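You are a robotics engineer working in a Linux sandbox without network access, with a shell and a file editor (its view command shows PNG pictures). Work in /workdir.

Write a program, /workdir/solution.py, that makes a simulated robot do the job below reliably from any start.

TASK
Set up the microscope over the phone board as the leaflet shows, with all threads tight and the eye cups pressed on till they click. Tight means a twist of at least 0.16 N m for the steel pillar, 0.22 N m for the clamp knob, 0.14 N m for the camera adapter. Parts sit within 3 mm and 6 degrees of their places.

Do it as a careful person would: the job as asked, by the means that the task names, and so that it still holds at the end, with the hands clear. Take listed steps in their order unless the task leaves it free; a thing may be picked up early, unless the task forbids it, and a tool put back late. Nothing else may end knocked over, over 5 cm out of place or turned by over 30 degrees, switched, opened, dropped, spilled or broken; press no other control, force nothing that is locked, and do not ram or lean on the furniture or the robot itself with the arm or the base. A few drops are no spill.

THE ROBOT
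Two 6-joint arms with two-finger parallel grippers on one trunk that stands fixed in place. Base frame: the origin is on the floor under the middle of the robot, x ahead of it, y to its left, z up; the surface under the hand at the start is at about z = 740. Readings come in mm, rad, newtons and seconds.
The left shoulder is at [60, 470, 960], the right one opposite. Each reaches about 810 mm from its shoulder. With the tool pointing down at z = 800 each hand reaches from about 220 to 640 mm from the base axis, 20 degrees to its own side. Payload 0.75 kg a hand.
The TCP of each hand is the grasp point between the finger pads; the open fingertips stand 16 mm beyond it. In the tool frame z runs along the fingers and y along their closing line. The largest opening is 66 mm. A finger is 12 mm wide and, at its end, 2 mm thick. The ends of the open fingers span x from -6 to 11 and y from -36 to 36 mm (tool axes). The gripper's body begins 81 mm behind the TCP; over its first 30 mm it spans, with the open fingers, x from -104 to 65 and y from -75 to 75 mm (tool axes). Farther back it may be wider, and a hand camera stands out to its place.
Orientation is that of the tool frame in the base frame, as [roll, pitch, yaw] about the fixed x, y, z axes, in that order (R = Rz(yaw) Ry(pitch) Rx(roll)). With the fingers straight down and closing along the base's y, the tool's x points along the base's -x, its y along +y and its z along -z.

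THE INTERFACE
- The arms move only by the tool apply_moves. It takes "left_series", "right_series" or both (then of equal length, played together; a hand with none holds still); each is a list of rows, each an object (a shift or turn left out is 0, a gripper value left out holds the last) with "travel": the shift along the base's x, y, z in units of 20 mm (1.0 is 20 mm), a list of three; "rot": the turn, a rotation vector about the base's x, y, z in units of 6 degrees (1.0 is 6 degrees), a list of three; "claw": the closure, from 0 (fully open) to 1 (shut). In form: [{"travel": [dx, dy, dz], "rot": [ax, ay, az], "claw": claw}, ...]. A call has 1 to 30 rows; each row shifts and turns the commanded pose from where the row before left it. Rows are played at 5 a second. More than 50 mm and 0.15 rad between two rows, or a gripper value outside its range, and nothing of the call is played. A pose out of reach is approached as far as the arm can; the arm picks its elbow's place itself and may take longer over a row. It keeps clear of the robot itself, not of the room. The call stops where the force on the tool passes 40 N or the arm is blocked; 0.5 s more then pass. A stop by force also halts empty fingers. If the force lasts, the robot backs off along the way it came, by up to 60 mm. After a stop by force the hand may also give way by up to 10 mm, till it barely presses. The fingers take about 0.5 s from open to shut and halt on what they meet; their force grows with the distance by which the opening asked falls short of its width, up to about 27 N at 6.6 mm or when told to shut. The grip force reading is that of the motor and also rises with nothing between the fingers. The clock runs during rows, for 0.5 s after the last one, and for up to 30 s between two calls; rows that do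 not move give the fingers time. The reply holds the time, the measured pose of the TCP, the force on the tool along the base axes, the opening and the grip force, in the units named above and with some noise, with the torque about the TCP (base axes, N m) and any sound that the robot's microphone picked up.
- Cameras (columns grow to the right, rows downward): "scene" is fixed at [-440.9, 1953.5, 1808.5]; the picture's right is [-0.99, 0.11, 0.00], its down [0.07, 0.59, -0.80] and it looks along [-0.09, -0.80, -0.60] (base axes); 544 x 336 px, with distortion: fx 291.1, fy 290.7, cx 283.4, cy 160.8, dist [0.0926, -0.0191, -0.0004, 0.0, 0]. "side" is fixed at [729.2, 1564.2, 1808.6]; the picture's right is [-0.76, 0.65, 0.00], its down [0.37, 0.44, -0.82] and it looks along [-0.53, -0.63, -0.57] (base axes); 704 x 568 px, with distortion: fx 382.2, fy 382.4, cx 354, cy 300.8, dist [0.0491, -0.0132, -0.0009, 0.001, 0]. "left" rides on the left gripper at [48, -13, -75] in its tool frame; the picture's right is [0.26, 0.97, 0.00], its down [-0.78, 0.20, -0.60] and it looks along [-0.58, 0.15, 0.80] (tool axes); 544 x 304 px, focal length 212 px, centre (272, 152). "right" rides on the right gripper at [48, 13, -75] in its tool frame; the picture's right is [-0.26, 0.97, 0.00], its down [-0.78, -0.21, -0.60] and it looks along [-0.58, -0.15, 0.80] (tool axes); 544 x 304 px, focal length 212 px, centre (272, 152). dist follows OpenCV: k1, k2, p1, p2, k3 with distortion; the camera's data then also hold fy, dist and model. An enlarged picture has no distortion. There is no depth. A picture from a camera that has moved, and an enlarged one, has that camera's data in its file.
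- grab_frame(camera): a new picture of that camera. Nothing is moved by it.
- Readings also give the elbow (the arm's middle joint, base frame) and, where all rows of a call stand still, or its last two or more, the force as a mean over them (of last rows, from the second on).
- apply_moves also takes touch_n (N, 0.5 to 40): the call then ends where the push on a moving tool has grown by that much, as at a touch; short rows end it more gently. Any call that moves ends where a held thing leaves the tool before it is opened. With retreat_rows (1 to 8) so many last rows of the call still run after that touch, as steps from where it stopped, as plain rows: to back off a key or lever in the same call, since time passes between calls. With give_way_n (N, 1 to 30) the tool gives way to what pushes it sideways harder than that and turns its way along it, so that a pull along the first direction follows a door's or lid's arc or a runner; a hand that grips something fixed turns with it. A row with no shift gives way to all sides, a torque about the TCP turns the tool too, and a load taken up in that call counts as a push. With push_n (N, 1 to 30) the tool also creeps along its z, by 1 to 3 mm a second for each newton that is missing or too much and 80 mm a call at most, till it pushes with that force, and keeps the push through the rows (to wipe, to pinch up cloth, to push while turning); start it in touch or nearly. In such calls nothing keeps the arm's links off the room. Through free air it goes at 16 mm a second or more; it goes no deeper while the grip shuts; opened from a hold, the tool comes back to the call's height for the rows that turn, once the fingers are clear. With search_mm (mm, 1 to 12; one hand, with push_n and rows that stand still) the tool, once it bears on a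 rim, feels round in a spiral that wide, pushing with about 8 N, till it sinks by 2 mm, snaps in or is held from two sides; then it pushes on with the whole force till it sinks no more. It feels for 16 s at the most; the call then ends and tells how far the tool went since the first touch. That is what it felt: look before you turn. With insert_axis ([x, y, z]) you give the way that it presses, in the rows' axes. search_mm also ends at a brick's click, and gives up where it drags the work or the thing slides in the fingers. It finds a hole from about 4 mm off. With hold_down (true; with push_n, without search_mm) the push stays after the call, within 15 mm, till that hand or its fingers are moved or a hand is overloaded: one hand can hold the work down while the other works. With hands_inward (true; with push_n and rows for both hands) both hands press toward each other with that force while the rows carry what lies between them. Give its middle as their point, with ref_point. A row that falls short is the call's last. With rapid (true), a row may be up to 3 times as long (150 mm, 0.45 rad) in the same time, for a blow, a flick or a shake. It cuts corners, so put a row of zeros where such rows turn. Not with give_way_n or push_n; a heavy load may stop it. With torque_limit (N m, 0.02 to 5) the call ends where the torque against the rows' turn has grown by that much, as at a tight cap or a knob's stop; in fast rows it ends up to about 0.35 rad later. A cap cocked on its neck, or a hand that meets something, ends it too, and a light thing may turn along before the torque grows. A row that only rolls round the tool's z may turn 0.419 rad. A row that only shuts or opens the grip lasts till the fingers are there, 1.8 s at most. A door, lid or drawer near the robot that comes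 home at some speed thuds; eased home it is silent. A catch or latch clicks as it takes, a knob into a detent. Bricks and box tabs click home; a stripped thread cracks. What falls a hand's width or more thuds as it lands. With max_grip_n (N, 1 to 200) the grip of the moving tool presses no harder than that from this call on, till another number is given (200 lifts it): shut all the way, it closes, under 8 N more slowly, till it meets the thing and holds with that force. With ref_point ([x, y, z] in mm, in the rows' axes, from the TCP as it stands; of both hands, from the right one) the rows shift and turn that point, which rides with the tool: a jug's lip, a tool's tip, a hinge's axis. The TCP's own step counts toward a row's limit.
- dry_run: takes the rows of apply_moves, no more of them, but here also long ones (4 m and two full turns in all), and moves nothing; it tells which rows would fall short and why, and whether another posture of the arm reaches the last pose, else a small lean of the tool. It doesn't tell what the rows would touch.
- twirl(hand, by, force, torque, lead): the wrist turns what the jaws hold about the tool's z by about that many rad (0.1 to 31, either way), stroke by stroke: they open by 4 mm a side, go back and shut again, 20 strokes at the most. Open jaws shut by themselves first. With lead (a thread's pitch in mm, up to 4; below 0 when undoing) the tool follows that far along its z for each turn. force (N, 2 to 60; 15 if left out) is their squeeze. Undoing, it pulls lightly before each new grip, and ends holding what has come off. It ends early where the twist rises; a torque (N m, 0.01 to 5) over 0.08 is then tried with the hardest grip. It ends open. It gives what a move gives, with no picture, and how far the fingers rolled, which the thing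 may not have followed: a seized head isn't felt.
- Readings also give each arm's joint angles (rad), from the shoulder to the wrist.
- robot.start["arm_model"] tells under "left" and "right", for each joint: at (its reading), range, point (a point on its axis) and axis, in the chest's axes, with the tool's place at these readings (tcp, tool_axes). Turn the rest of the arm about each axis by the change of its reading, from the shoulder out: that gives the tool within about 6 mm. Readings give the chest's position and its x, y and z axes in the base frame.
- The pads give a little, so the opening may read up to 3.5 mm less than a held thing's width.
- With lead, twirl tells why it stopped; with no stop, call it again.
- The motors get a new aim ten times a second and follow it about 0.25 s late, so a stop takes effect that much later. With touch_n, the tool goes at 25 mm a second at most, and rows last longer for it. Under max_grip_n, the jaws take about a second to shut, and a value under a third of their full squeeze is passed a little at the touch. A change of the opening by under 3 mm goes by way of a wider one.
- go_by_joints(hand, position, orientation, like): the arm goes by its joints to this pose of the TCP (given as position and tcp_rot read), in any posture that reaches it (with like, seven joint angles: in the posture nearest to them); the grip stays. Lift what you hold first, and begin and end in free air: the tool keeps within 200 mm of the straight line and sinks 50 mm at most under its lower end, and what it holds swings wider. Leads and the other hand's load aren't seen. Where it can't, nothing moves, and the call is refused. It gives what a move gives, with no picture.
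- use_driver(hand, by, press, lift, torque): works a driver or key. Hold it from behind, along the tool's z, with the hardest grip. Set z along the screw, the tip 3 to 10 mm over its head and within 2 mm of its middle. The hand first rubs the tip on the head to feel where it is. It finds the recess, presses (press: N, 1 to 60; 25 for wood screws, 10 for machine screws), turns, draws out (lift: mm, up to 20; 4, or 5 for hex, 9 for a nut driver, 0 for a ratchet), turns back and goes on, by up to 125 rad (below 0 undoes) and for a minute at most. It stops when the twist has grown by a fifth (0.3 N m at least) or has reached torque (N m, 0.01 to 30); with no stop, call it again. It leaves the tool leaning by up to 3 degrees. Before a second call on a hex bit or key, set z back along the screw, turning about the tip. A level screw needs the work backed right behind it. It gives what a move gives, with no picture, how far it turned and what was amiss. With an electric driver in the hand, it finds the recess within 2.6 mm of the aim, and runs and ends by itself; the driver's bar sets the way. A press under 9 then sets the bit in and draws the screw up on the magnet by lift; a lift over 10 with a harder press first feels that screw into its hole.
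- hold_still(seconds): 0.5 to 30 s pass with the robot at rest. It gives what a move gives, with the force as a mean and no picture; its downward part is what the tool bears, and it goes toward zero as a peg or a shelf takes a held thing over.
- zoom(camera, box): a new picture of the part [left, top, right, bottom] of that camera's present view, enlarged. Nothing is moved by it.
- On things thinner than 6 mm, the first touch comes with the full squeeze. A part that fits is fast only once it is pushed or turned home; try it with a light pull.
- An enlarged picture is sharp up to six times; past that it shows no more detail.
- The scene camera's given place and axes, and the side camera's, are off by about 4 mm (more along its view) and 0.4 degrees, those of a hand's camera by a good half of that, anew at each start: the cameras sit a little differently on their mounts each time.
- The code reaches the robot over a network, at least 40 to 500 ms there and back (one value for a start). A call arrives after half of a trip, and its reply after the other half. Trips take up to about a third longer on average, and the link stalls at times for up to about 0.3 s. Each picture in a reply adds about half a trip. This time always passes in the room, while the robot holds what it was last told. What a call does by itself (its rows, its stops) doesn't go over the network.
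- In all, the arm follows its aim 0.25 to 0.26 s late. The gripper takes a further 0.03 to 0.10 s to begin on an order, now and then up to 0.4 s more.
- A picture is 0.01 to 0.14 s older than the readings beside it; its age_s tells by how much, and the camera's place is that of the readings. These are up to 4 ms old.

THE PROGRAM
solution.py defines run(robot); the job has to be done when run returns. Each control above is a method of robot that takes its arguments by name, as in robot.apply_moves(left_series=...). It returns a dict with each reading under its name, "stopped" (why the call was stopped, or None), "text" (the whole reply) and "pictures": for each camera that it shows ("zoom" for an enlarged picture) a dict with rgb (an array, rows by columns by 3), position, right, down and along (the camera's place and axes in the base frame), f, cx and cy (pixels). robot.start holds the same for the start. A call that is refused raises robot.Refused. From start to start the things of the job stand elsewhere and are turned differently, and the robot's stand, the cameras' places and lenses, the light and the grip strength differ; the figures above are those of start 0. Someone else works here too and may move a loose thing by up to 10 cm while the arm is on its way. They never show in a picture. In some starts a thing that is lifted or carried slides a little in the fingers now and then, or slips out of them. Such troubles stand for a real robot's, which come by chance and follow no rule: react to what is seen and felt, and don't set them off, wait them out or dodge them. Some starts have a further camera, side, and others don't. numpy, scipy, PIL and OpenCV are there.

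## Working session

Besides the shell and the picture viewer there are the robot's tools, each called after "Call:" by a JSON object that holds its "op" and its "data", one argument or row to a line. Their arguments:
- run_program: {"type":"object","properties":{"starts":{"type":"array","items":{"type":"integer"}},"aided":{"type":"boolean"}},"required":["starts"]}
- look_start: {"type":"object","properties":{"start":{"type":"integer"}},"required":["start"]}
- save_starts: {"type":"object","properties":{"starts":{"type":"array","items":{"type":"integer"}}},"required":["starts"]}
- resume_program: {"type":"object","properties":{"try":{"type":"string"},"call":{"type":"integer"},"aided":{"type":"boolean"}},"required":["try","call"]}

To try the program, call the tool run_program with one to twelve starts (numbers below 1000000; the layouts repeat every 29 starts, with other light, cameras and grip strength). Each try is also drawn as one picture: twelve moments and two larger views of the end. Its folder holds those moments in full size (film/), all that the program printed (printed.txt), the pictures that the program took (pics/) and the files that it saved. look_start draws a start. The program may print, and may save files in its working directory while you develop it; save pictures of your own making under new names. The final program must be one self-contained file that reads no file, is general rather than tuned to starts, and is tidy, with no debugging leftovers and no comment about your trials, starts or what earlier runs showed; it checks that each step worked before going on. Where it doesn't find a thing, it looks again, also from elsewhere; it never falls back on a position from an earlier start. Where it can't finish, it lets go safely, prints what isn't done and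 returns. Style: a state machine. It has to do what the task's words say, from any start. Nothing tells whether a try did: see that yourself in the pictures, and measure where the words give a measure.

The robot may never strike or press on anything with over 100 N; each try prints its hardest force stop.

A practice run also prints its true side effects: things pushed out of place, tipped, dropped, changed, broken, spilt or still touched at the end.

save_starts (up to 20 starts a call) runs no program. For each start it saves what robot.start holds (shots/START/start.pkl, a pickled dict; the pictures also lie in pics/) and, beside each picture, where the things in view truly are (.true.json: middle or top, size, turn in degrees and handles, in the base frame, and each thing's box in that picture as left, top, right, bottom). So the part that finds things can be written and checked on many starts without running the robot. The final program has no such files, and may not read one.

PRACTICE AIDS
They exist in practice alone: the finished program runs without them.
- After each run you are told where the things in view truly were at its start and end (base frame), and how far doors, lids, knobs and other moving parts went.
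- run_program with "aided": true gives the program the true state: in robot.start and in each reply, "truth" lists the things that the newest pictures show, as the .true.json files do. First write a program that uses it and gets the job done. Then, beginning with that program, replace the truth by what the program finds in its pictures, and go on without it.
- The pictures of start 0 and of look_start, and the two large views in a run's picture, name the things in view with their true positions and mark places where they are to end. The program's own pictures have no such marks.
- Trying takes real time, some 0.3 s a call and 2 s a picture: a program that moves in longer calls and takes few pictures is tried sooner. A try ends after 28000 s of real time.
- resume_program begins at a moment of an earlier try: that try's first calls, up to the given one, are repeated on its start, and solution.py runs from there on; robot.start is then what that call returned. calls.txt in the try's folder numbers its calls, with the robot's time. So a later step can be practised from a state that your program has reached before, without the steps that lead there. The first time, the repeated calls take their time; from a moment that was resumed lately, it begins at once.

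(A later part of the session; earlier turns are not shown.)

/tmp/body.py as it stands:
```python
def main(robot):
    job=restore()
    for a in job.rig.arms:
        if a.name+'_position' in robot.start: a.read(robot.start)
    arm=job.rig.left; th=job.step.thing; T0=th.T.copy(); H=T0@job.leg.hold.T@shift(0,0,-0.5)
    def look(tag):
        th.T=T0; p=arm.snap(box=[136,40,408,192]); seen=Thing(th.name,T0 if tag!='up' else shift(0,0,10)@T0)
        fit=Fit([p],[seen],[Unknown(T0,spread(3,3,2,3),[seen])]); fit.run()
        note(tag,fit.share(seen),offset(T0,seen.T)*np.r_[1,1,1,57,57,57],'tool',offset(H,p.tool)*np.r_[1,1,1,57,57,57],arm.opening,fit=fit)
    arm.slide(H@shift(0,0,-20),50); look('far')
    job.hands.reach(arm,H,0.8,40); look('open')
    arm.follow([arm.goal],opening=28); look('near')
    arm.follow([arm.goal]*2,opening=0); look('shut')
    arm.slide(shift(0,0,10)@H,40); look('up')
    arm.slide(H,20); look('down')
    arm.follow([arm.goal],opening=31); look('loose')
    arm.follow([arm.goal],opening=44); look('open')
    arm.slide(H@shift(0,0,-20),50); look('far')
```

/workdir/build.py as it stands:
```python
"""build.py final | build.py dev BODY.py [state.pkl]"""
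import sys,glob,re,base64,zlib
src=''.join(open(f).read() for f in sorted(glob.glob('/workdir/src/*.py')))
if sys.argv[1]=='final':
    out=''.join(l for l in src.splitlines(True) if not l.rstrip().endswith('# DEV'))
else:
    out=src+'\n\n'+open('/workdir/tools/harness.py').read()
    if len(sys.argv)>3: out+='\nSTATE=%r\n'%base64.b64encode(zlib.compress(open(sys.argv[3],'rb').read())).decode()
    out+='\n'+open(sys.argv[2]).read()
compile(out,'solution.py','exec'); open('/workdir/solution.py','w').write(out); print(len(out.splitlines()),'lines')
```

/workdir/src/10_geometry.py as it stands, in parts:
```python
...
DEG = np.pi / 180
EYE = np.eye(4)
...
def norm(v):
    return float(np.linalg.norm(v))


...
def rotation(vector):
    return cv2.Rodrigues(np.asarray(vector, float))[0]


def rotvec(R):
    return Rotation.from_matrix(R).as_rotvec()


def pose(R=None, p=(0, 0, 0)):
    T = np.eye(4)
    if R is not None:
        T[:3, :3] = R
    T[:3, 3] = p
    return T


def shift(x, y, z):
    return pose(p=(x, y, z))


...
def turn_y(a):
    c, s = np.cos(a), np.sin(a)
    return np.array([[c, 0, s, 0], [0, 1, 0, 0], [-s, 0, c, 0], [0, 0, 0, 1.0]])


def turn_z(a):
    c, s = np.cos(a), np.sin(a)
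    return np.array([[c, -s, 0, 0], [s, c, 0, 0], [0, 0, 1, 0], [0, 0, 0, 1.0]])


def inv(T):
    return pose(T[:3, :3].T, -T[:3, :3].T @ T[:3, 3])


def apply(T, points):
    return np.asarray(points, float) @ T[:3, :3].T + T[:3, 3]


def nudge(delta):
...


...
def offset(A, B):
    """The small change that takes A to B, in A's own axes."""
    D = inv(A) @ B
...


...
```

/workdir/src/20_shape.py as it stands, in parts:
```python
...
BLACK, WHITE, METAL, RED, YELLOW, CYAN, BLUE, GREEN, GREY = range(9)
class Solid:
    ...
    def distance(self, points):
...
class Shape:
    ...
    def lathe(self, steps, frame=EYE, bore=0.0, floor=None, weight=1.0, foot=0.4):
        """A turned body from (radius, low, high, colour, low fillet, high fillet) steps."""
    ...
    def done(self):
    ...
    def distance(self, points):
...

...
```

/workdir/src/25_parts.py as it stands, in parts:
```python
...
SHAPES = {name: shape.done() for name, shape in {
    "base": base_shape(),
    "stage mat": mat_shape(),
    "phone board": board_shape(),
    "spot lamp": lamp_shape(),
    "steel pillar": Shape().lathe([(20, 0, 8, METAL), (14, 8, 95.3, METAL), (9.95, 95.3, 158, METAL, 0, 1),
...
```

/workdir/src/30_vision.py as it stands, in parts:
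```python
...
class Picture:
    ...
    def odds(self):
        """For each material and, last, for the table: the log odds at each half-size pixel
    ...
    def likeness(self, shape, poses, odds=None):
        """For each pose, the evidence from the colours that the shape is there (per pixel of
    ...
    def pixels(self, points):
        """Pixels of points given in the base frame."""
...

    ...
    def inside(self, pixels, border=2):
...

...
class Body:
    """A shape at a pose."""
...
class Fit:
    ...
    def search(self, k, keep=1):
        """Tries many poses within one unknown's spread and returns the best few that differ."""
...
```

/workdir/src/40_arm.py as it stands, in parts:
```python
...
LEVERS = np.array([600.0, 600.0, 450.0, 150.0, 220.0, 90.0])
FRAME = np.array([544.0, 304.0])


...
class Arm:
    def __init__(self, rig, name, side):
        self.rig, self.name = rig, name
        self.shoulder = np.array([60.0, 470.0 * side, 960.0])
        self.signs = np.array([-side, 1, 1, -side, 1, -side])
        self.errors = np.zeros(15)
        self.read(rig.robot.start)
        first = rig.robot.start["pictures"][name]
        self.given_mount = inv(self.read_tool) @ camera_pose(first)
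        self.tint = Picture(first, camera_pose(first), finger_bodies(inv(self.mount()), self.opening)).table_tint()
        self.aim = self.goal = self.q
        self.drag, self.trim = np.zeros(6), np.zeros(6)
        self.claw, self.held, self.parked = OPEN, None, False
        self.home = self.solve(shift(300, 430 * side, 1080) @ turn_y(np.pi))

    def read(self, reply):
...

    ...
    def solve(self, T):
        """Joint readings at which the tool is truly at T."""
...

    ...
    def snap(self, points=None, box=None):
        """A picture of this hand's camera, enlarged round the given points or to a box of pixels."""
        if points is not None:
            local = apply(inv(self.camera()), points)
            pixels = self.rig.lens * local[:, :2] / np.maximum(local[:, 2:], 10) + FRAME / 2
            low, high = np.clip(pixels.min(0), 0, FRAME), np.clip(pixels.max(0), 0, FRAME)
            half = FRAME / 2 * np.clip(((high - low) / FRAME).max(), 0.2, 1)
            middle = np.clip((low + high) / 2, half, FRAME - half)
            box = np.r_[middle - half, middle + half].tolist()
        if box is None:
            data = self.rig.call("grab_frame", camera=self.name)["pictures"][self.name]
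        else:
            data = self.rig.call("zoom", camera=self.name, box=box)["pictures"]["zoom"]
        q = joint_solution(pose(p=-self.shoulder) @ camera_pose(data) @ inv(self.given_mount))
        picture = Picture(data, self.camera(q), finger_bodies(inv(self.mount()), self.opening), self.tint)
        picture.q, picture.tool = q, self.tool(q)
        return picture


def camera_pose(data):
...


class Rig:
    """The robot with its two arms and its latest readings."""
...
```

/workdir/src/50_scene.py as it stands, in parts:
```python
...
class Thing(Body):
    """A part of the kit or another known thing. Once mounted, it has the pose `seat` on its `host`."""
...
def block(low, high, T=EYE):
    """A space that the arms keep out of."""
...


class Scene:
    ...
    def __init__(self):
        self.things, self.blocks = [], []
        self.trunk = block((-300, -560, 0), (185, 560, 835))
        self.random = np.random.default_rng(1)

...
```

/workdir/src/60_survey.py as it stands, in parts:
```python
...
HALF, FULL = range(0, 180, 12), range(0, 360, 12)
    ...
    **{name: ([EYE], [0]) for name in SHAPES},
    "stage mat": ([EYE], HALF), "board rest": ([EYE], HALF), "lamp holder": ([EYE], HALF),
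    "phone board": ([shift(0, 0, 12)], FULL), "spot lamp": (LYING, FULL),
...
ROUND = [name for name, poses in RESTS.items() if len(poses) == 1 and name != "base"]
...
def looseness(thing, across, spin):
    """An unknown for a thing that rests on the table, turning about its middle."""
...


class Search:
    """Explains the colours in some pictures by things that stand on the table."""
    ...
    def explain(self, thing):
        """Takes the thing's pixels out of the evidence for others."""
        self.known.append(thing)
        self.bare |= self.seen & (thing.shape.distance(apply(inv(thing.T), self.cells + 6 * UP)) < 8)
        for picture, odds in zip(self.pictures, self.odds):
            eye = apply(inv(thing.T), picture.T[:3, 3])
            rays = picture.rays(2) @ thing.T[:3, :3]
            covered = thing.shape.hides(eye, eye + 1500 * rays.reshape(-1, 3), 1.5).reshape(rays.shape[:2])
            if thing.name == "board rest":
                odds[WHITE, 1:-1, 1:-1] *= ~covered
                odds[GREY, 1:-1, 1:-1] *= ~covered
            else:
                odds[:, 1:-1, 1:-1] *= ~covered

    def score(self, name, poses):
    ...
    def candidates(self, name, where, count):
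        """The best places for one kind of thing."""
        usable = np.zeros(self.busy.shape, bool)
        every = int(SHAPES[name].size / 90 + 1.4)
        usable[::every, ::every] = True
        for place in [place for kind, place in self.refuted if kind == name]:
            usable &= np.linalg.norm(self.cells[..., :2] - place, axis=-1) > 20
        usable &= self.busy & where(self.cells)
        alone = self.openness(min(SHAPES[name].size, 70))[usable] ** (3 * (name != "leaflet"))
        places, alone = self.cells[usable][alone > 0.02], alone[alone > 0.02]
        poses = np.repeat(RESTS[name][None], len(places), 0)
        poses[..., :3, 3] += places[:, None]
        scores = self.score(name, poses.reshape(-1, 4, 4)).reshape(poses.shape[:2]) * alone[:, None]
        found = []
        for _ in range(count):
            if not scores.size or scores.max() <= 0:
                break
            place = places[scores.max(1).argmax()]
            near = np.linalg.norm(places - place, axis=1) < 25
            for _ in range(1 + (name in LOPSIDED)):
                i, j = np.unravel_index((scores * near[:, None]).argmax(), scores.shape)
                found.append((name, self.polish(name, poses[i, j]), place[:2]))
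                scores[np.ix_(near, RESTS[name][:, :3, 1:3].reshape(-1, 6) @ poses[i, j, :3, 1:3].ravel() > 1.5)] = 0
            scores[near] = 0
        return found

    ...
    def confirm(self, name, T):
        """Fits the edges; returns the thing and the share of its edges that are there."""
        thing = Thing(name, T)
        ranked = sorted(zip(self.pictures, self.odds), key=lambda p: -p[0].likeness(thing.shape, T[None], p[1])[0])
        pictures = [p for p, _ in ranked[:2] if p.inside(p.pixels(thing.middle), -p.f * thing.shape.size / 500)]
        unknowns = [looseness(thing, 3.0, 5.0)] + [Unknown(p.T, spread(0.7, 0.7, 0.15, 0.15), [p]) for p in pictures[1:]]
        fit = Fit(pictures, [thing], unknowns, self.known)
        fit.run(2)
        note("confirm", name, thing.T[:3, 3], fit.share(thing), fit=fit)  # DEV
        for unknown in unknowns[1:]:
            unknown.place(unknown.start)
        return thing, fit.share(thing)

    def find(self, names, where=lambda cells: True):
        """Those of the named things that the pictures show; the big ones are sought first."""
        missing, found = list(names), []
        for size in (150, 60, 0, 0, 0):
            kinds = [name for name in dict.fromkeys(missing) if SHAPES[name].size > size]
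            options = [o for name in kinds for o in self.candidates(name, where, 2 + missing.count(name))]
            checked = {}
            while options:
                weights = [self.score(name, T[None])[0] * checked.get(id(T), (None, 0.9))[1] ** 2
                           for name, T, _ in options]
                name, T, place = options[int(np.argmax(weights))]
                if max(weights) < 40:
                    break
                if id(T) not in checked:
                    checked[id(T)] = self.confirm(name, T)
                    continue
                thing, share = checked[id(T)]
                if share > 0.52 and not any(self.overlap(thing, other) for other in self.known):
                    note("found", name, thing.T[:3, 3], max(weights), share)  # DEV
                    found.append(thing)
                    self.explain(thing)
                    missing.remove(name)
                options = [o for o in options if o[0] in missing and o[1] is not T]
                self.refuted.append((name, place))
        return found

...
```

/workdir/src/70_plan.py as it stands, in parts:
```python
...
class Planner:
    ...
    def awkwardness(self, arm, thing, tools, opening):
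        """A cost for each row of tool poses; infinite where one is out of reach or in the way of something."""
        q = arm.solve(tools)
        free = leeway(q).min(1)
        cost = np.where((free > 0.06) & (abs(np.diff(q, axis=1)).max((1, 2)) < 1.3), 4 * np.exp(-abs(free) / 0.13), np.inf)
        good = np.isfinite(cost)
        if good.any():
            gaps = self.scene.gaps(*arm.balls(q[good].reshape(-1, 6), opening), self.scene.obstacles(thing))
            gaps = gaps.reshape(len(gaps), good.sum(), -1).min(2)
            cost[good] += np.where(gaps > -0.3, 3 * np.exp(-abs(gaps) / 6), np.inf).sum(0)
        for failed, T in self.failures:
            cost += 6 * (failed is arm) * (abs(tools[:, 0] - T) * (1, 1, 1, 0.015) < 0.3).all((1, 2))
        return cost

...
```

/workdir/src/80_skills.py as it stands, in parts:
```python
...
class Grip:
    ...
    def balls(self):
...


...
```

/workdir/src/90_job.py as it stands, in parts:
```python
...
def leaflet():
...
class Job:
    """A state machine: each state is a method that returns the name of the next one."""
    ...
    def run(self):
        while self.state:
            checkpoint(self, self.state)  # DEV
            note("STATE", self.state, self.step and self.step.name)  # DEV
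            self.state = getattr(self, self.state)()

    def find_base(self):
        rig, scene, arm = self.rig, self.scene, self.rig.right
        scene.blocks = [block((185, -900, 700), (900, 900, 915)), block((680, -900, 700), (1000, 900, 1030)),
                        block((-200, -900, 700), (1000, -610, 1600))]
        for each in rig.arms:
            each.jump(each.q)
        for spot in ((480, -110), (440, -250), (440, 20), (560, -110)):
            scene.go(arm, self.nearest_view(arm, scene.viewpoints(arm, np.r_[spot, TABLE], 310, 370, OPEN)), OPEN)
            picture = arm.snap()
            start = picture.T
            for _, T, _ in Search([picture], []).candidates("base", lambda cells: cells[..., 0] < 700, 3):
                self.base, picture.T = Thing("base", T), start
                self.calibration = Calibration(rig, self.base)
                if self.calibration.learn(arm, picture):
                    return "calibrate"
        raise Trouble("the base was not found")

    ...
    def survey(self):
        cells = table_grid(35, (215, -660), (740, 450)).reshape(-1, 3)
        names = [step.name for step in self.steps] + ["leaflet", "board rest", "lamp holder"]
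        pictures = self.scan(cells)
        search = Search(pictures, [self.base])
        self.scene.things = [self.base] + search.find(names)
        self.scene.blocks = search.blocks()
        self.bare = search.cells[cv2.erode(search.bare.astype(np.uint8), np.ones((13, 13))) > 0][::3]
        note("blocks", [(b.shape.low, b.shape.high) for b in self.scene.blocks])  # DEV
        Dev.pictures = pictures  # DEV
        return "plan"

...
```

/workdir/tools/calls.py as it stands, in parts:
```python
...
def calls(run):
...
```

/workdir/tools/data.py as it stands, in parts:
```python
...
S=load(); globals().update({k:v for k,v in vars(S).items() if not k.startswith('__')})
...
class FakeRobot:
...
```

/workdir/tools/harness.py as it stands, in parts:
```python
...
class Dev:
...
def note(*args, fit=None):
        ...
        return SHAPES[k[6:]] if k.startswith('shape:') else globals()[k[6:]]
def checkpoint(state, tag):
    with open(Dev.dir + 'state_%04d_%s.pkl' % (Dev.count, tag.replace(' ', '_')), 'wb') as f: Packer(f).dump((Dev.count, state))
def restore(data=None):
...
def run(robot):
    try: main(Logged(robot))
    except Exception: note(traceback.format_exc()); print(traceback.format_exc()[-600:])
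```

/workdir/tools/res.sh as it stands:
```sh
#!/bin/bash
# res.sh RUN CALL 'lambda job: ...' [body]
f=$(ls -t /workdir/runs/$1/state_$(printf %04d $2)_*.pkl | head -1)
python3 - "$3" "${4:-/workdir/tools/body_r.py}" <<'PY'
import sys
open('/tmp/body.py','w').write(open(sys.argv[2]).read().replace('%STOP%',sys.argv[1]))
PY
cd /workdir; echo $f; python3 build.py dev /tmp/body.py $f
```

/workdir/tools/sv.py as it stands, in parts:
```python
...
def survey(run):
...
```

View /tmp/m.png

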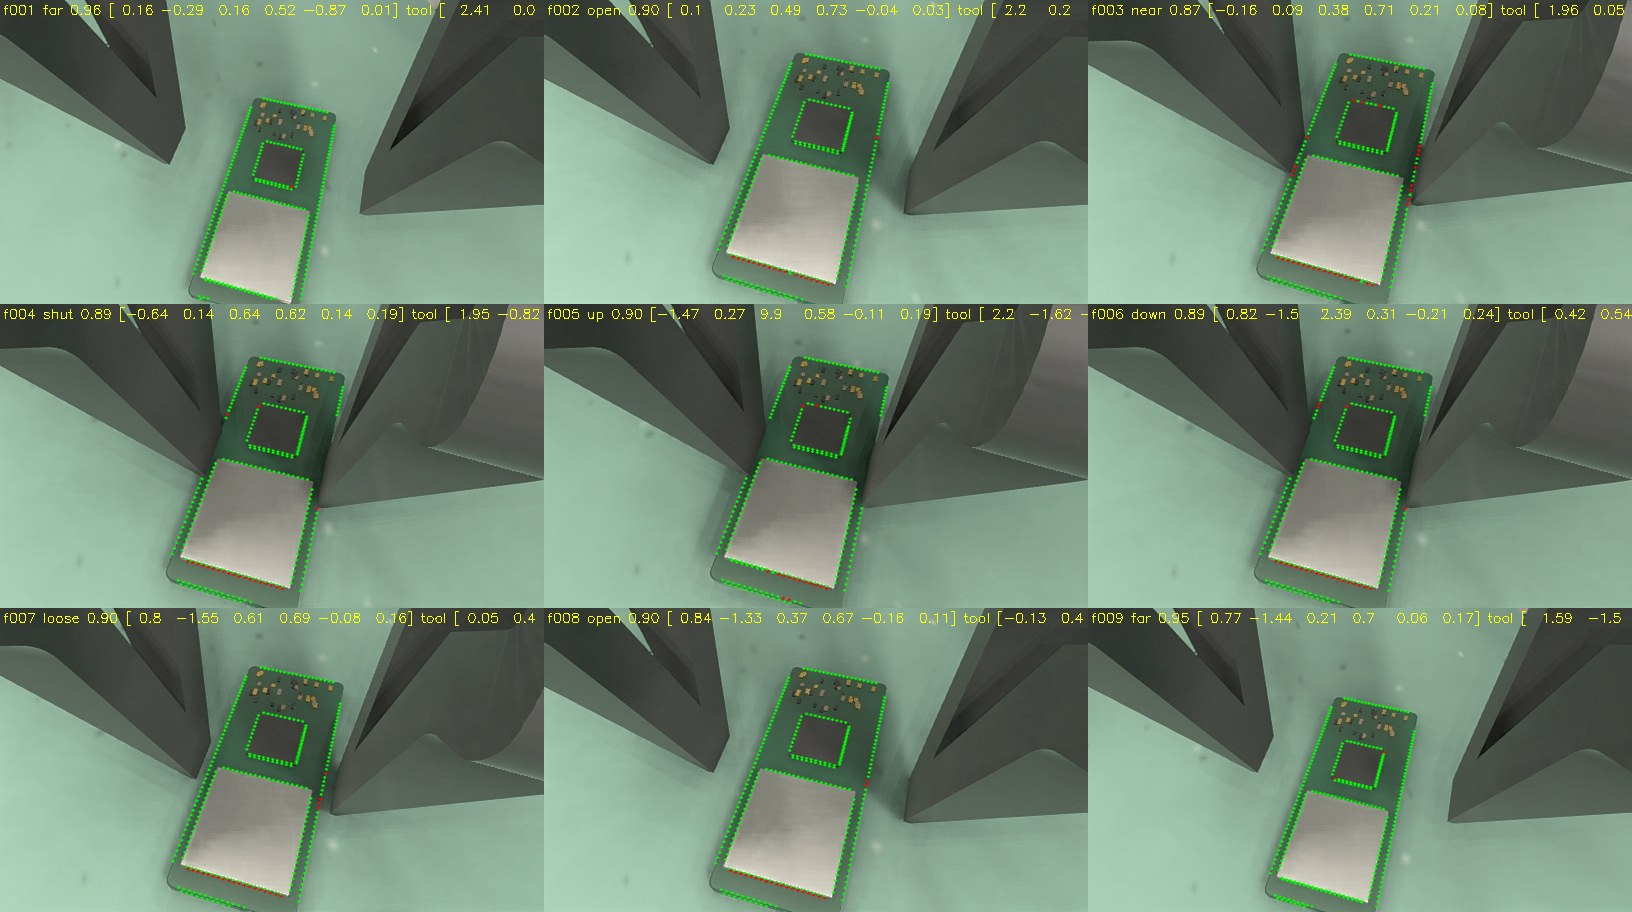

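```bash
cd /workdir && cat > /tmp/t6.py <<'EOF'
import sys; sys.path.insert(0,'/workdir/tools')
from calls import *
for run in sys.argv[1:]:
  C=calls(run); last=None
  for k,(n,kw,r) in enumerate(C):
    if isinstance(r,str): continue
    if 'left_position' in r: last=r
    for c,p in r['pictures'].items():
        a=kw.get('camera',c)
        if a not in('left','right'): continue
        T=pose(Rotation.from_euler('xyz',last[a+'_tcp_rot']).as_matrix(),last[a+'_position'])
        M=inv(T)@camera_pose(p); print(run,k,n,a,M[:3,3],rotvec(M[:3,:3])*57.3,'left_position' in r)
EOF
python3 /tmp/t6.py 015_start0 | awk 'NR<4 || NR%4==0'; python3 /tmp/t6.py 018_start0 016_start0
```

```text
015_start0 0 start right [ 47.52  12.57 -74.87] [-25.71 -33.41 100.83] True
015_start0 0 start left [ 46.6  -11.35 -74.87] [-31.13 -24.06  72.47] True
015_start0 6 grab_frame right [ 47.28  12.63 -74.33] [-25.65 -33.49 100.89] False
015_start0 9 zoom right [ 47.42  12.85 -74.42] [-25.58 -33.24 100.74] False
015_start0 16 zoom right [ 47.97  12.77 -74.84] [-25.62 -33.38 100.58] False
015_start0 28 zoom left [ 48.42 -11.24 -75.32] [-31.24 -24.07  72.48] False
015_start0 35 zoom left [ 46.2  -13.74 -74.62] [-31.1  -23.94  72.41] False
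015_start0 45 zoom left [ 47.72 -14.32 -74.68] [-31.08 -23.87  72.58] False
015_start0 51 zoom left [ 48.06 -14.11 -73.88] [-31.01 -23.94  72.21] False
015_start0 58 zoom left [ 46.53 -13.78 -75.3 ] [-31.07 -23.95  72.56] False
015_start0 64 zoom left [ 47.76 -10.95 -75.03] [-31.25 -24.07  72.4 ] False
015_start0 72 zoom right [ 48.16  12.57 -75.07] [-25.69 -33.42 100.8 ] False
015_start0 78 zoom right [ 47.63  12.78 -74.97] [-25.55 -33.38 100.89] False
018_start0 2 zoom left [ 49.19 -12.6  -75.28] [-31.34 -23.87  72.48] False
018_start0 6 zoom left [ 49.44 -12.23 -75.11] [-31.46 -23.87  72.48] False
018_start0 8 zoom left [ 49.4  -12.87 -74.92] [-31.29 -23.99  72.5 ] False
018_start0 10 zoom left [ 49.29 -13.09 -75.05] [-31.33 -23.95  72.4 ] False
018_start0 12 zoom left [ 49.34 -13.21 -75.18] [-31.15 -23.97  72.46] False
018_start0 14 zoom left [ 49.16 -13.07 -75.15] [-31.28 -23.91  72.48] False
018_start0 16 zoom left [ 49.07 -12.98 -75.25] [-31.24 -23.88  72.44] False
018_start0 18 zoom left [ 49.38 -12.84 -75.08] [-31.21 -23.98  72.53] False
018_start0 20 zoom left [ 49.41 -13.17 -75.47] [-31.18 -23.88  72.48] False
016_start0 2 zoom right [ 48.45  12.65 -74.23] [-25.57 -33.52 100.7 ] False
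016_start0 12 zoom right [ 48.    12.53 -74.86] [-25.71 -33.49 100.69] False
016_start0 14 zoom right [ 47.79  12.64 -74.34] [-25.53 -33.36 100.76] False
016_start0 26 zoom right [ 47.61  12.64 -74.83] [-25.57 -33.39 100.81] False
016_start0 30 zoom left [ 48.52 -11.08 -74.88] [-31.23 -24.07  72.46] False
016_start0 40 zoom left [ 48.74 -11.08 -75.17] [-31.31 -24.03  72.42] False
016_start0 42 zoom left [ 49.31 -12.94 -75.06] [-31.27 -23.88  72.5 ] False
016_start0 50 zoom left [ 49.19 -13.02 -75.29] [-31.22 -23.86  72.5 ] False
```

```bash
cd /workdir && cat > /tmp/t6.py <<'EOF'
import sys; sys.path.insert(0,'/workdir/tools')
from calls import *
from scipy.optimize import least_squares
for runs in (['015_start0','016_start0','017_start0','018_start0'],['015_start13'],['015_start18']):
 P={'left':[],'right':[]}
 for run in runs:
  C=calls(run); last=None
  for k,(n,kw,r) in enumerate(C):
    if isinstance(r,str): continue
    if 'left_position' in r: last=r
    for c,p in r['pictures'].items():
        a=kw.get('camera',c)
        if a not in('left','right') or last is None: continue
        T=pose(Rotation.from_euler('xyz',last[a+'_tcp_rot']).as_matrix(),last[a+'_position'])
        P[a].append((T,camera_pose(p),run,k))
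 for a,L in P.items():
    M0=inv(L[0][0])@L[0][1]
    def res(x):
        out=[]
        for T,Cm,_,_ in L:
            X=T@M0@nudge(x[:6]); X=pose(rotation(x[9:12])@X[:3,:3],X[:3,3]+x[6:9])
            out.append(offset(X,Cm)*np.r_[1,1,1,100,100,100])
        return np.array(out)
    s=least_squares(lambda x:res(x).ravel(),np.zeros(12)); M=M0@nudge(s.x[:6]); r=res(s.x)
    print(runs[0],a,'M',M[:3,3],rotvec(M[:3,:3])*57.3,'d',s.x[6:9],s.x[9:]*57.3,'rms',r.std(0),'max',abs(r).max(0),len(L))
EOF
python3 /tmp/t6.py
```

```text
015_start0 left M [ 47.62 -12.6  -74.89] [-31.15 -23.97  72.46] d [0.78 1.54 0.24] [-0.09 -0.07 -0.01] rms [0.21 0.22 0.27 0.08 0.1  0.1 ] max [0.68 0.78 1.25 0.27 0.41 0.41] 74
015_start0 right M [ 47.76  12.62 -75.02] [-25.64 -33.38 100.72] d [ 0.05  0.04 -0.38] [-0.04 -0.02 -0.08] rms [0.27 0.32 0.35 0.11 0.1  0.15] max [0.92 0.9  1.16 0.23 0.3  0.34] 22
015_start13 left M [ 47.62 -12.81 -74.99] [-31.21 -24.02  72.44] d [ 1.99 -0.86  0.06] [0.03 0.02 0.11] rms [0.31 0.19 0.25 0.13 0.13 0.13] max [0.77 0.39 0.69 0.38 0.23 0.3 ] 20
015_start13 right M [ 47.44  12.52 -74.59] [-25.68 -33.39 100.84] d [-0.24 -0.06  0.15] [-0.01  0.06  0.11] rms [0.28 0.21 0.35 0.09 0.06 0.19] max [0.84 0.37 0.92 0.28 0.12 0.44] 20
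015_start18 left M [ 47.74 -12.7  -75.13] [-31.14 -23.98  72.38] d [ 1.29  1.79 -0.1 ] [ 0.07  0.01 -0.07] rms [0.23 0.22 0.23 0.14 0.1  0.18] max [0.51 0.39 0.46 0.33 0.19 0.59] 22
015_start18 right M [ 47.81  12.56 -75.44] [-25.63 -33.35 100.75] d [ 0.36 -0.05 -0.71] [ 0.06  0.05 -0.05] rms [0.18 0.26 0.24 0.1  0.11 0.13] max [0.46 0.6  0.53 0.18 0.29 0.33] 19
```

```bash
cd /workdir && cat > /tmp/t7.py <<'EOF'
import sys,re; sys.path.insert(0,'/workdir/tools')
from data import *
rig=Rig(FakeRobot(0)); a=rig.right; sc=Scene()
ped=Body(Shape(1e4).lathe([(100,0,850,GREY),(70,850,930,GREY)]).done(),shift(60,-470,0))
for l in open('/workdir/runs/015_start0/notes.txt'):
    m=re.match(r'.*dry (\S+) (\S+) (\S+) (.*)',l)
    if not m: continue
    y,az,tilt=map(float,m.groups()[:3]); r=re.search(r'row (\d+): the arm would',m.group(4)); 
    n=int(r.group(1)) if r else 27
    out=[]
    for k in (n-1,n):
        B=shift(340-6*(k-1),y,765)@turn_z(az*DEG*0.97)@turn_y((180-tilt)*DEG)
        mid,rad=a.balls(a.solve(B)[None],0)
        d=sc.trunk.shape.distance(mid[0])-rad; i=d.argmin(); out.append((round(d[i],1),apply(inv(B),mid[0][i]).round().tolist(),mid[0][i].round().tolist()))
    d=ped.shape.distance(apply(inv(ped.T),mid[0]))-rad; i=d.argmin()
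    print(y,az,tilt,n,out[0][0],out[1],'ped',round(d[i],1),mid[0][i].round())
EOF
python3 /tmp/t7.py
```

```text
-200.0 0.0 0.0 20 -8.1 (np.float64(-8.1), [53.0, 14.0, -83.0], [173.0, -186.0, 848.0]) ped 139.8 [ 214. -260.  861.]
-200.0 90.0 0.0 25 -8.1 (np.float64(-13.4), [22.0, 15.0, -50.0], [180.0, -221.0, 815.0]) ped 127.1 [ 179. -253.  848.]
-200.0 180.0 0.0 24 -1.1 (np.float64(-7.1), [-14.0, 15.0, -50.0], [187.0, -213.0, 815.0]) ped 125.6 [ 186. -259.  861.]
-200.0 -90.0 0.0 25 -7.4 (np.float64(-13.4), [22.0, -15.0, -50.0], [180.0, -179.0, 815.0]) ped 107.9 [ 200. -280.  887.]
-200.0 0.0 20.0 14 -16.4 (np.float64(-22.4), [53.0, 14.0, -83.0], [184.0, -186.0, 825.0]) ped 141.7 [ 218. -260.  851.]
-200.0 0.0 -20.0 27 -8.6 (np.float64(-14.6), [8.0, 1.0, 15.0], [171.0, -199.0, 754.0]) ped 134.8 [ 206. -260.  859.]
-200.0 90.0 30.0 16 -10.0 (np.float64(-13.5), [12.0, 60.0, -96.0], [187.0, -256.0, 842.0]) ped 128.4 [ 187. -256.  842.]
-200.0 90.0 -30.0 17 -9.8 (np.float64(-12.7), [-10.0, 60.0, -96.0], [187.0, -141.0, 843.0]) ped 194.9 [ 230. -204.  863.]
-200.0 180.0 20.0 27 -4.0 (np.float64(-10.0), [-12.0, 14.0, -36.0], [184.0, -214.0, 803.0]) ped 131.0 [ 202. -262.  859.]
-200.0 180.0 -20.0 5 -6.1 (np.float64(-10.4), [-80.0, -0.0, -122.0], [200.0, -189.0, 852.0]) ped 177.8 [ 268. -256.  852.]
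-470.0 0.0 0.0 20 -8.1 (np.float64(-8.1), [53.0, 14.0, -83.0], [173.0, -456.0, 848.0]) ped -7.4 [ 173. -456.  848.]
-470.0 90.0 0.0 18 5.0 (np.float64(5.0), [-10.0, 60.0, -96.0], [179.0, -457.0, 861.0]) ped -0.0 [ 178. -479.  861.]
-470.0 180.0 0.0 12 21.2 (np.float64(19.8), [-80.0, 0.0, -122.0], [194.0, -462.0, 887.0]) ped 17.6 [ 194. -462.  887.]
-470.0 -90.0 0.0 18 5.0 (np.float64(5.0), [-10.0, -60.0, -96.0], [179.0, -483.0, 861.0]) ped -0.0 [ 178. -461.  861.]
-470.0 0.0 20.0 14 -16.4 (np.float64(-22.4), [53.0, 14.0, -83.0], [184.0, -456.0, 825.0]) ped 3.4 [ 184. -456.  825.]
-470.0 0.0 -20.0 25 3.4 (np.float64(-2.6), [8.0, 1.0, 15.0], [183.0, -469.0, 754.0]) ped -2.2 [ 174. -456.  861.]
-470.0 90.0 30.0 16 -10.0 (np.float64(-13.5), [12.0, 60.0, -96.0], [187.0, -526.0, 842.0]) ped 12.4 [ 188. -506.  853.]
-470.0 90.0 -30.0 17 -9.8 (np.float64(-12.7), [-10.0, 60.0, -96.0], [187.0, -411.0, 843.0]) ped 11.4 [ 186. -430.  854.]
-470.0 180.0 20.0 21 32.0 (np.float64(26.0), [-12.0, 14.0, -36.0], [220.0, -484.0, 803.0]) ped 23.7 [ 187. -467.  907.]
-470.0 180.0 -20.0 27 -35.2 (np.float64(-36.4), [-14.0, 15.0, -50.0], [152.0, -482.0, 807.0]) ped -51.5 [  96. -462.  876.]
```

```bash
cd /workdir && python3 - <<'EOF'
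import re
def sub(f,a,b,n=1):
    s=open(f).read(); assert a in s,(f,a); open(f,'w').write(s.replace(a,b,n))
f='src/40_arm.py'
sub(f,'''        self.given_mount = inv(self.read_tool) @ camera_pose(first)
''','''        self.given_mount = pose((inv(self.read_tool) @ camera_pose(first))[:3, :3], CAMERA * (1, side, 1))
        self.given_shift = (camera_pose(first) - self.read_tool @ self.given_mount)[:3, 3]
''')
sub(f,'''pose(p=-self.shoulder) @ camera_pose(data) @ inv(self.given_mount))''','''pose(p=-self.shoulder - self.given_shift) @ camera_pose(data) @ inv(self.given_mount))''')
sub(f,'''FRAME = np.array([544.0, 304.0])
''','''CAMERA, FRAME = np.array([47.7, -12.6, -75.0]), np.array([544.0, 304.0])
''')
f='src/50_scene.py'
sub(f,'''        self.trunk = block((-300, -560, 0), (185, 560, 835))
''','''        self.trunk = block((-300, -560, 0), (180, 560, 832))
        for y in (470, -470):
            self.trunk.shape.lathe([(100, 832, 940, GREY)], shift(60, y, 0))
''')
f='src/60_survey.py'
sub(f,'''axis=1) < 25
''','''axis=1) < max(25, 0.6 * SHAPES[name].size)
''')
sub(f,'''                    found.append(thing)
                    self.explain(thing)
''','''                    found += [thing] + [Thing("board rest", thing.T @ shift(0, 0, -12))] * (name == "phone board")
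                    for each in found[-1 - (name == "phone board"):]:
                        self.explain(each)
''')
sub(f,'''            if thing.name == "board rest":
                odds[WHITE, 1:-1, 1:-1] *= ~covered
                odds[GREY, 1:-1, 1:-1] *= ~covered
            else:
                odds[:, 1:-1, 1:-1] *= ~covered
''','''            odds[:, 1:-1, 1:-1] *= ~covered
''')
sub(f,'''"stage mat": ([EYE], HALF), "board rest": ([EYE], HALF), "lamp holder"''','''"stage mat": ([EYE], HALF), "board rest": ([EYE], HALF), "lamp holder"''')
f='src/90_job.py'
sub(f,'["leaflet", "board rest", "lamp holder"]','["leaflet", "lamp holder"]')
sub(f,'< 700, 3):','< 700, 4):')
f='src/70_plan.py'
sub(f,'''np.where(gaps > -0.3, 3 * np.exp(-abs(gaps) / 6), np.inf).sum(0)''','''np.where(gaps > [[-2.0]] + [[-0.3]] * (len(gaps) - 1), 3 * np.exp(-np.maximum(gaps, 0) / 6), np.inf).sum(0)''')
EOF
cat > /tmp/t8.py <<'EOF'
import sys; sys.path.insert(0,'/workdir/tools')
from sv import *
from calls import calls
def nt(*a,fit=None):
    if fit is None or len(sys.argv)>2: print(*[round(x,2) if isinstance(x,float) else x for x in a])
S.note=nt
run=sys.argv[1]; P=survey(run); import re
m=re.search(r'\] left .*\[ *([\d.]+) +(-[\d.]+) *\] (\S+)',open(f'/workdir/runs/{run}/notes.txt').read())
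base=Thing('base',shift(float(m[1]),float(m[2]),740)@turn_z(float(m[3])*DEG))
t=time.time(); s=Search(P,[base])
names=[x.name for x in leaflet()]+['leaflet','lamp holder']
F=s.find(names); print(time.time()-t)
for tr in calls(run)[0][2]['truth']:
    c=[f.middle-tr['centre'] for f in F if f.name==tr['name']]
    if not c or norm(min(c,key=norm))>16: print(tr['name'],min(c,key=norm) if c else 'MISSING',end='; ')
EOF
OMP_NUM_THREADS=1 python3 /tmp/t8.py 015_start13
```

```text
found microscope head [ 628.94 -244.79  741.11] 10797.3 0.83
found focus arm [516.78 238.24 739.19] 4003.89 0.77
found steel pillar [431.25 134.71 739.71] 2523.44 0.85
found stage mat [356.34 155.36 739.69] 4514.35 0.87
found lamp holder [ 572.71 -379.72  741.27] 3636.12 0.59
found blue camera [ 467.42 -420.12  740.72] 3051.6 0.88
found spot lamp [ 388.81 -377.22  744.09] 2150.13 0.84
found spot lamp [ 478.44 -470.28  746.09] 2000.98 0.71
found clamp knob [448.26 381.51 740.42] 1920.97 0.87
found brass washer [295.37 323.51 739.98] 1678.62 0.9
found eyepiece [ 437.09 -327.87  740.08] 1642.89 0.82
found eye cup [ 359.12 -201.04  739.76] 1395.16 0.84
found eye cup [ 429.18 -223.41  739.83] 1371.09 0.87
found eyepiece [292.37 -10.79 739.51] 993.51 0.83
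found red collar [678.59 -97.94 739.93] 992.73 0.9
found phone board [380.28 279.93 751.67] 1160.32 0.85
34.64370918273926
camera adapter MISSING; 
```

```bash
cd /workdir && python3 - <<'EOF'
def sub(f,a,b,n=1):
    s=open(f).read(); assert a in s,(f,a); open(f,'w').write(s.replace(a,b,n))
f='src/60_survey.py'
sub(f,'usable &= self.busy & where(self.cells)','usable &= (self.seen if name in ROUND else self.busy) & where(self.cells)')
EOF
OMP_NUM_THREADS=1 python3 /tmp/t8.py 015_start13 v | grep "leaflet\|adapter\|MISS\|^[0-9]"; python3 tools/sv.py 015_start13 740,-60,760
```

```text
confirm leaflet [ 511.47 -171.77  740.  ] 0.0
confirm leaflet [464.56 -12.4  739.93] 0.09
confirm leaflet [ 121.39 -659.08  739.94] 0.05
confirm leaflet [ 511.47 -171.77  740.  ] 0.0
confirm leaflet [693.87 -85.61 740.03] 0.09
confirm leaflet [723.16 123.39 740.  ] 0.0
confirm leaflet [ 511.47 -171.77  740.  ] 0.0
confirm leaflet [696.16 -43.41 740.  ] 0.14
confirm leaflet [722.84 147.17 740.  ] 0.0
confirm camera adapter [ 502.82 -350.05  740.63] 0.79
found camera adapter [ 502.82 -350.05  740.63] 585.24 0.79
confirm leaflet [ 511.47 -171.77  740.  ] 0.0
confirm leaflet [701.76  49.71 739.82] 0.16
confirm leaflet [ 711.79 -153.32  739.82] 0.09
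confirm leaflet [ 511.47 -171.77  740.  ] 0.0
confirm leaflet [ 146.39 -661.9   739.48] 0.05
confirm leaflet [696.34 -27.37 740.  ] 0.14
35.22795128822327
```

View /tmp/m.png

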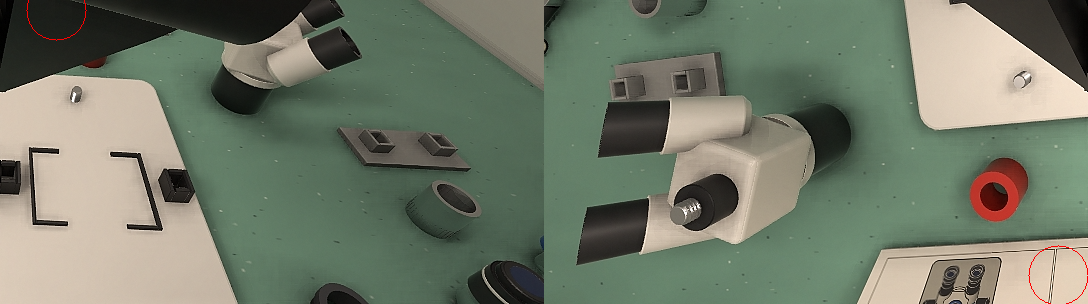

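```bash
cd /workdir && cat > tools/ed.py <<'EOF'
def sub(f,a,b,n=1):
    import glob
    f=glob.glob(f'/workdir/src/{f}*')[0] if not f.startswith('/') else f
    s=open(f).read(); assert a in s,(f,a); open(f,'w').write(s.replace(a,b,n))
EOF
PYTHONPATH=tools python3 - <<'EOF'
from ed import sub
sub('60','usable &= (self.seen if name in ROUND else self.busy) & where(self.cells)','''usable &= self.cells[..., 0] > 600 if name == "leaflet" else self.seen if name in ROUND else self.busy
        usable &= where(self.cells)''')
EOF
for s in 13 18; do OMP_NUM_THREADS=1 python3 /tmp/t8.py 015_start$s v | grep "leaflet\|MISS\|^[0-9]" > /tmp/o$s & done; wait; cat /tmp/o13 /tmp/o18
```

```text
confirm leaflet [ 577.04 -144.03  740.  ] 0.0
confirm leaflet [717.67  12.62 740.  ] 0.0
confirm leaflet [748.77 247.16 740.  ] 0.0
confirm leaflet [ 577.04 -144.03  740.  ] 0.0
confirm leaflet [717.67  12.62 740.  ] 0.0
confirm leaflet [748.77 247.16 740.  ] 0.0
confirm leaflet [ 577.04 -144.03  740.  ] 0.0
confirm leaflet [717.67  12.62 740.  ] 0.0
confirm leaflet [748.77 247.16 740.  ] 0.0
confirm leaflet [ 577.04 -144.03  740.  ] 0.0
confirm leaflet [717.67  12.62 740.  ] 0.0
confirm leaflet [748.77 247.16 740.  ] 0.0
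confirm leaflet [ 577.04 -144.03  740.  ] 0.0
confirm leaflet [717.67  12.62 740.  ] 0.0
confirm leaflet [748.77 247.16 740.  ] 0.0
33.191563844680786
confirm leaflet [ 626.88 -151.34  740.02] 0.3
confirm leaflet [ 668.53 -295.54  739.93] 0.46
confirm leaflet [735.78 -14.49 739.98] 0.18
confirm leaflet [ 656.32 -155.84  740.06] 0.56
confirm leaflet [ 582.7  -296.39  740.  ] 0.0
confirm leaflet [697.35  17.56 739.52] 0.11
found leaflet [ 656.32 -155.84  740.06] 27843.85 0.56
33.387558937072754
```

```bash
cd /workdir && PYTHONPATH=tools python3 - <<'EOF'
from ed import sub
sub('60','''        ranked = sorted(zip(self.pictures, self.odds), key=lambda p: -p[0].likeness(thing.shape, T[None], p[1])[0])
        pictures = [p for p, _ in ranked[:2] if p.inside(p.pixels(thing.middle), -p.f * thing.shape.size / 500)]
        unknowns = [looseness(thing, 3.0, 5.0)] + [''','''        evidence = np.array([p.likeness(thing.shape, T[None], odds)[0] for p, odds in zip(self.pictures, self.odds)])
        pictures = [self.pictures[k] for k in np.argsort(-evidence)[:2] if evidence[k] > 0.1 * evidence.max()]
        unknowns = [looseness(thing, max(3.0, thing.shape.size / 25), 5.0)]
        unknowns += [''')
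EOF
for s in 13 18; do OMP_NUM_THREADS=1 python3 /tmp/t8.py 015_start$s v | grep "leaflet\|MISS\|^[0-9]" > /tmp/o$s & done; wait; cat /tmp/o13 /tmp/o18
```

```text
confirm leaflet [ 578.42 -145.41  740.  ] 0.0
confirm leaflet [725.57   1.6  739.91] 0.96
found leaflet [725.57   1.6  739.91] 23913.1 0.96
27.7873318195343
confirm leaflet [ 645.04 -153.79  739.94] 0.9
found leaflet [ 645.04 -153.79  739.94] 75351.54 0.9
27.051897525787354
```

```bash
cd /workdir && cat > tools/body_r.py <<'EOF'
STOP_AT = %STOP%
def main(robot):
    job=restore() if 'STATE' in globals() else Job(robot)
    for a in job.rig.arms:
        if a.name+'_position' in robot.start and 'STATE' in globals(): a.read(robot.start)
    while job.state:
        checkpoint(job, job.state)
        note("STATE", job.state, job.step and job.step.name)
        if STOP_AT(job): break
        job.advance()
EOF
cat > tools/new.sh <<'EOF'
#!/bin/bash
# new.sh 'lambda job: ...' [body]
python3 - "${1:-lambda j: False}" "${2:-/workdir/tools/body_r.py}" <<'PY'
import sys
open('/tmp/body.py','w').write(open(sys.argv[2]).read().replace('%STOP%',sys.argv[1]))
PY
cd /workdir; python3 build.py dev /tmp/body.py
EOF
chmod +x tools/new.sh
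PYTHONPATH=tools python3 - <<'EOF'
from ed import sub
sub('90','''        while self.state:
            checkpoint(self, self.state)  # DEV
            note("STATE", self.state, self.step and self.step.name)  # DEV
            self.state = getattr(self, self.state)()
''','''        while self.state:
            self.advance()

    def advance(self):
        self.state = getattr(self, self.state)()
''')
sub('90','''        Dev.pictures = pictures  # DEV
''','''        save_survey(pictures)  # DEV
''')
s=open('/workdir/tools/harness.py').read()
s=s.replace('def checkpoint(','''def save_survey(pictures):
    pickle.dump([dict(rgb=cv2.imencode('.png',p.rgb)[1],T=p.T,f=p.f,centre=p.centre,tint=p.tint,blockers=[b.T for b in p.blockers]) for p in pictures],open('survey.pkl','wb'))
def checkpoint(''')
s=s.replace("print(traceback.format_exc()[-600:])","print(traceback.format_exc()[-150:])")
open('/workdir/tools/harness.py','w').write(s)
EOF
tools/new.sh 'lambda j: j.state=="screw"'
```

```text
2157 lines
```

Call:
{"op": "run_program", "data": {
  "starts": [0,13],
  "aided": true
}}

```text
start 0: the program ran to its end; ended at 309 s after 157 calls; force stops 0; side effects: none; picture: runs/019_start0/film.png
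truly, at the start (base frame, mm): stage mat middle [319.0, 42.0, 745.0], turned -136.0 degrees; phone board middle [395.0, 301.0, 754.0], turned -53.0 degrees; red collar middle [662.0, 104.0, 752.0], turned -96.0 degrees; focus arm middle [533.0, 160.0, 760.0], turned -79.0 degrees; brass washer middle [339.0, 136.0, 742.0], turned 10.0 degrees; microscope head middle [386.0, -227.0, 804.0], turned 97.0 degrees; eyepiece middle [463.0, -360.0, 765.0], turned -115.0 degrees; eyepiece middle [605.0, -320.0, 765.0], turned -155.0 degrees; blue camera middle [492.0, -520.0, 767.0], turned -161.0 degrees; spot lamp middle [694.0, -357.0, 753.0], turned 54.0 degrees; spot lamp middle [281.0, -260.0, 748.0], turned -39.0 degrees; steel pillar middle [677.0, 208.0, 826.0], turned -98.0 degrees; clamp knob middle [372.0, 195.0, 751.0], turned 15.0 degrees; eye cup middle [573.0, -416.0, 748.0], turned -81.0 degrees; eye cup middle [537.0, -212.0, 748.0], turned -26.0 degrees; camera adapter middle [352.0, -351.0, 757.0], turned 141.0 degrees
truly, at the end (base frame, mm): stage mat middle [503.0, -64.0, 763.0], turned -90.0 degrees; phone board middle [503.0, -63.0, 769.0], turned -90.0 degrees; red collar middle [662.0, 104.0, 752.0], turned -96.0 degrees; focus arm middle [533.0, 160.0, 760.0], turned -79.0 degrees; brass washer middle [339.0, 136.0, 742.0], turned 10.0 degrees; microscope head middle [386.0, -227.0, 804.0], turned 97.0 degrees; eyepiece middle [463.0, -360.0, 765.0], turned -115.0 degrees; eyepiece middle [605.0, -320.0, 765.0], turned -155.0 degrees; blue camera middle [492.0, -520.0, 767.0], turned -161.0 degrees; spot lamp middle [694.0, -357.0, 753.0], turned 54.0 degrees; spot lamp middle [281.0, -260.0, 748.0], turned -39.0 degrees; steel pillar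 middle [677.0, 208.0, 826.0], turned -98.0 degrees; clamp knob middle [372.0, 195.0, 751.0], turned 15.0 degrees; eye cup middle [573.0, -416.0, 748.0], turned -81.0 degrees; eye cup middle [537.0, -212.0, 748.0], turned -26.0 degrees; camera adapter middle [352.0, -351.0, 757.0], turned 141.0 degrees
   raise Trouble(f"no way was found to bring the {thing.name} to its place")
<run_path>.Trouble: no way was found to bring the spot lamp to its place

start 13: the program ran to its end; ended at 584 s after 343 calls; force stops 0; side effects: ms pillar is still touched; picture: runs/019_start13/film.png
truly, at the start (base frame, mm): stage mat middle [352.0, 154.0, 745.0], turned 82.0 degrees; phone board middle [375.0, 278.0, 754.0], turned -101.0 degrees; red collar middle [673.0, -97.0, 752.0], turned 99.0 degrees; focus arm middle [556.0, 264.0, 760.0], turned 122.0 degrees; brass washer middle [292.0, 324.0, 742.0], turned -131.0 degrees; microscope head middle [619.0, -254.0, 804.0], turned -23.0 degrees; eyepiece middle [289.0, -12.0, 765.0], turned -113.0 degrees; eyepiece middle [434.0, -328.0, 765.0], turned -163.0 degrees; blue camera middle [463.0, -419.0, 767.0], turned -148.0 degrees; spot lamp middle [351.0, -398.0, 748.0], turned -63.0 degrees; spot lamp middle [504.0, -497.0, 748.0], turned 43.0 degrees; steel pillar middle [428.0, 134.0, 826.0], turned 103.0 degrees; clamp knob middle [445.0, 382.0, 751.0], turned 57.0 degrees; eye cup middle [355.0, -201.0, 748.0], turned -65.0 degrees; eye cup middle [425.0, -224.0, 748.0], turned 154.0 degrees; camera adapter middle [500.0, -350.0, 757.0], turned 64.0 degrees
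truly, at the end (base frame, mm): stage mat middle [503.0, -65.0, 763.0], turned 90.0 degrees; phone board middle [503.0, -67.0, 769.0], turned -90.0 degrees; red collar middle [673.0, -97.0, 752.0], turned 99.0 degrees; focus arm middle [556.0, 264.0, 760.0], turned 122.0 degrees; brass washer middle [292.0, 324.0, 742.0], turned -131.0 degrees; microscope head middle [619.0, -254.0, 804.0], turned -23.0 degrees; eyepiece middle [289.0, -12.0, 765.0], turned -113.0 degrees; eyepiece middle [434.0, -328.0, 765.0], turned -163.0 degrees; blue camera middle [463.0, -419.0, 767.0], turned -148.0 degrees; spot lamp middle [503.0, -3.0, 798.0], turned -90.0 degrees; spot lamp middle [503.0, -126.0, 798.0], turned 93.0 degrees; steel pillar middle [592.0, -66.0, 859.0], turned 119.0 degrees; clamp knob middle [445.0, 382.0, 751.0], turned 57.0 degrees; eye cup middle [355.0, -201.0, 748.0], turned -65.0 degrees; eye cup middle [425.0, -224.0, 748.0], turned 154.0 degrees; camera adapter middle [500.0, -350.0, 757.0], turned 64.0 degrees
```

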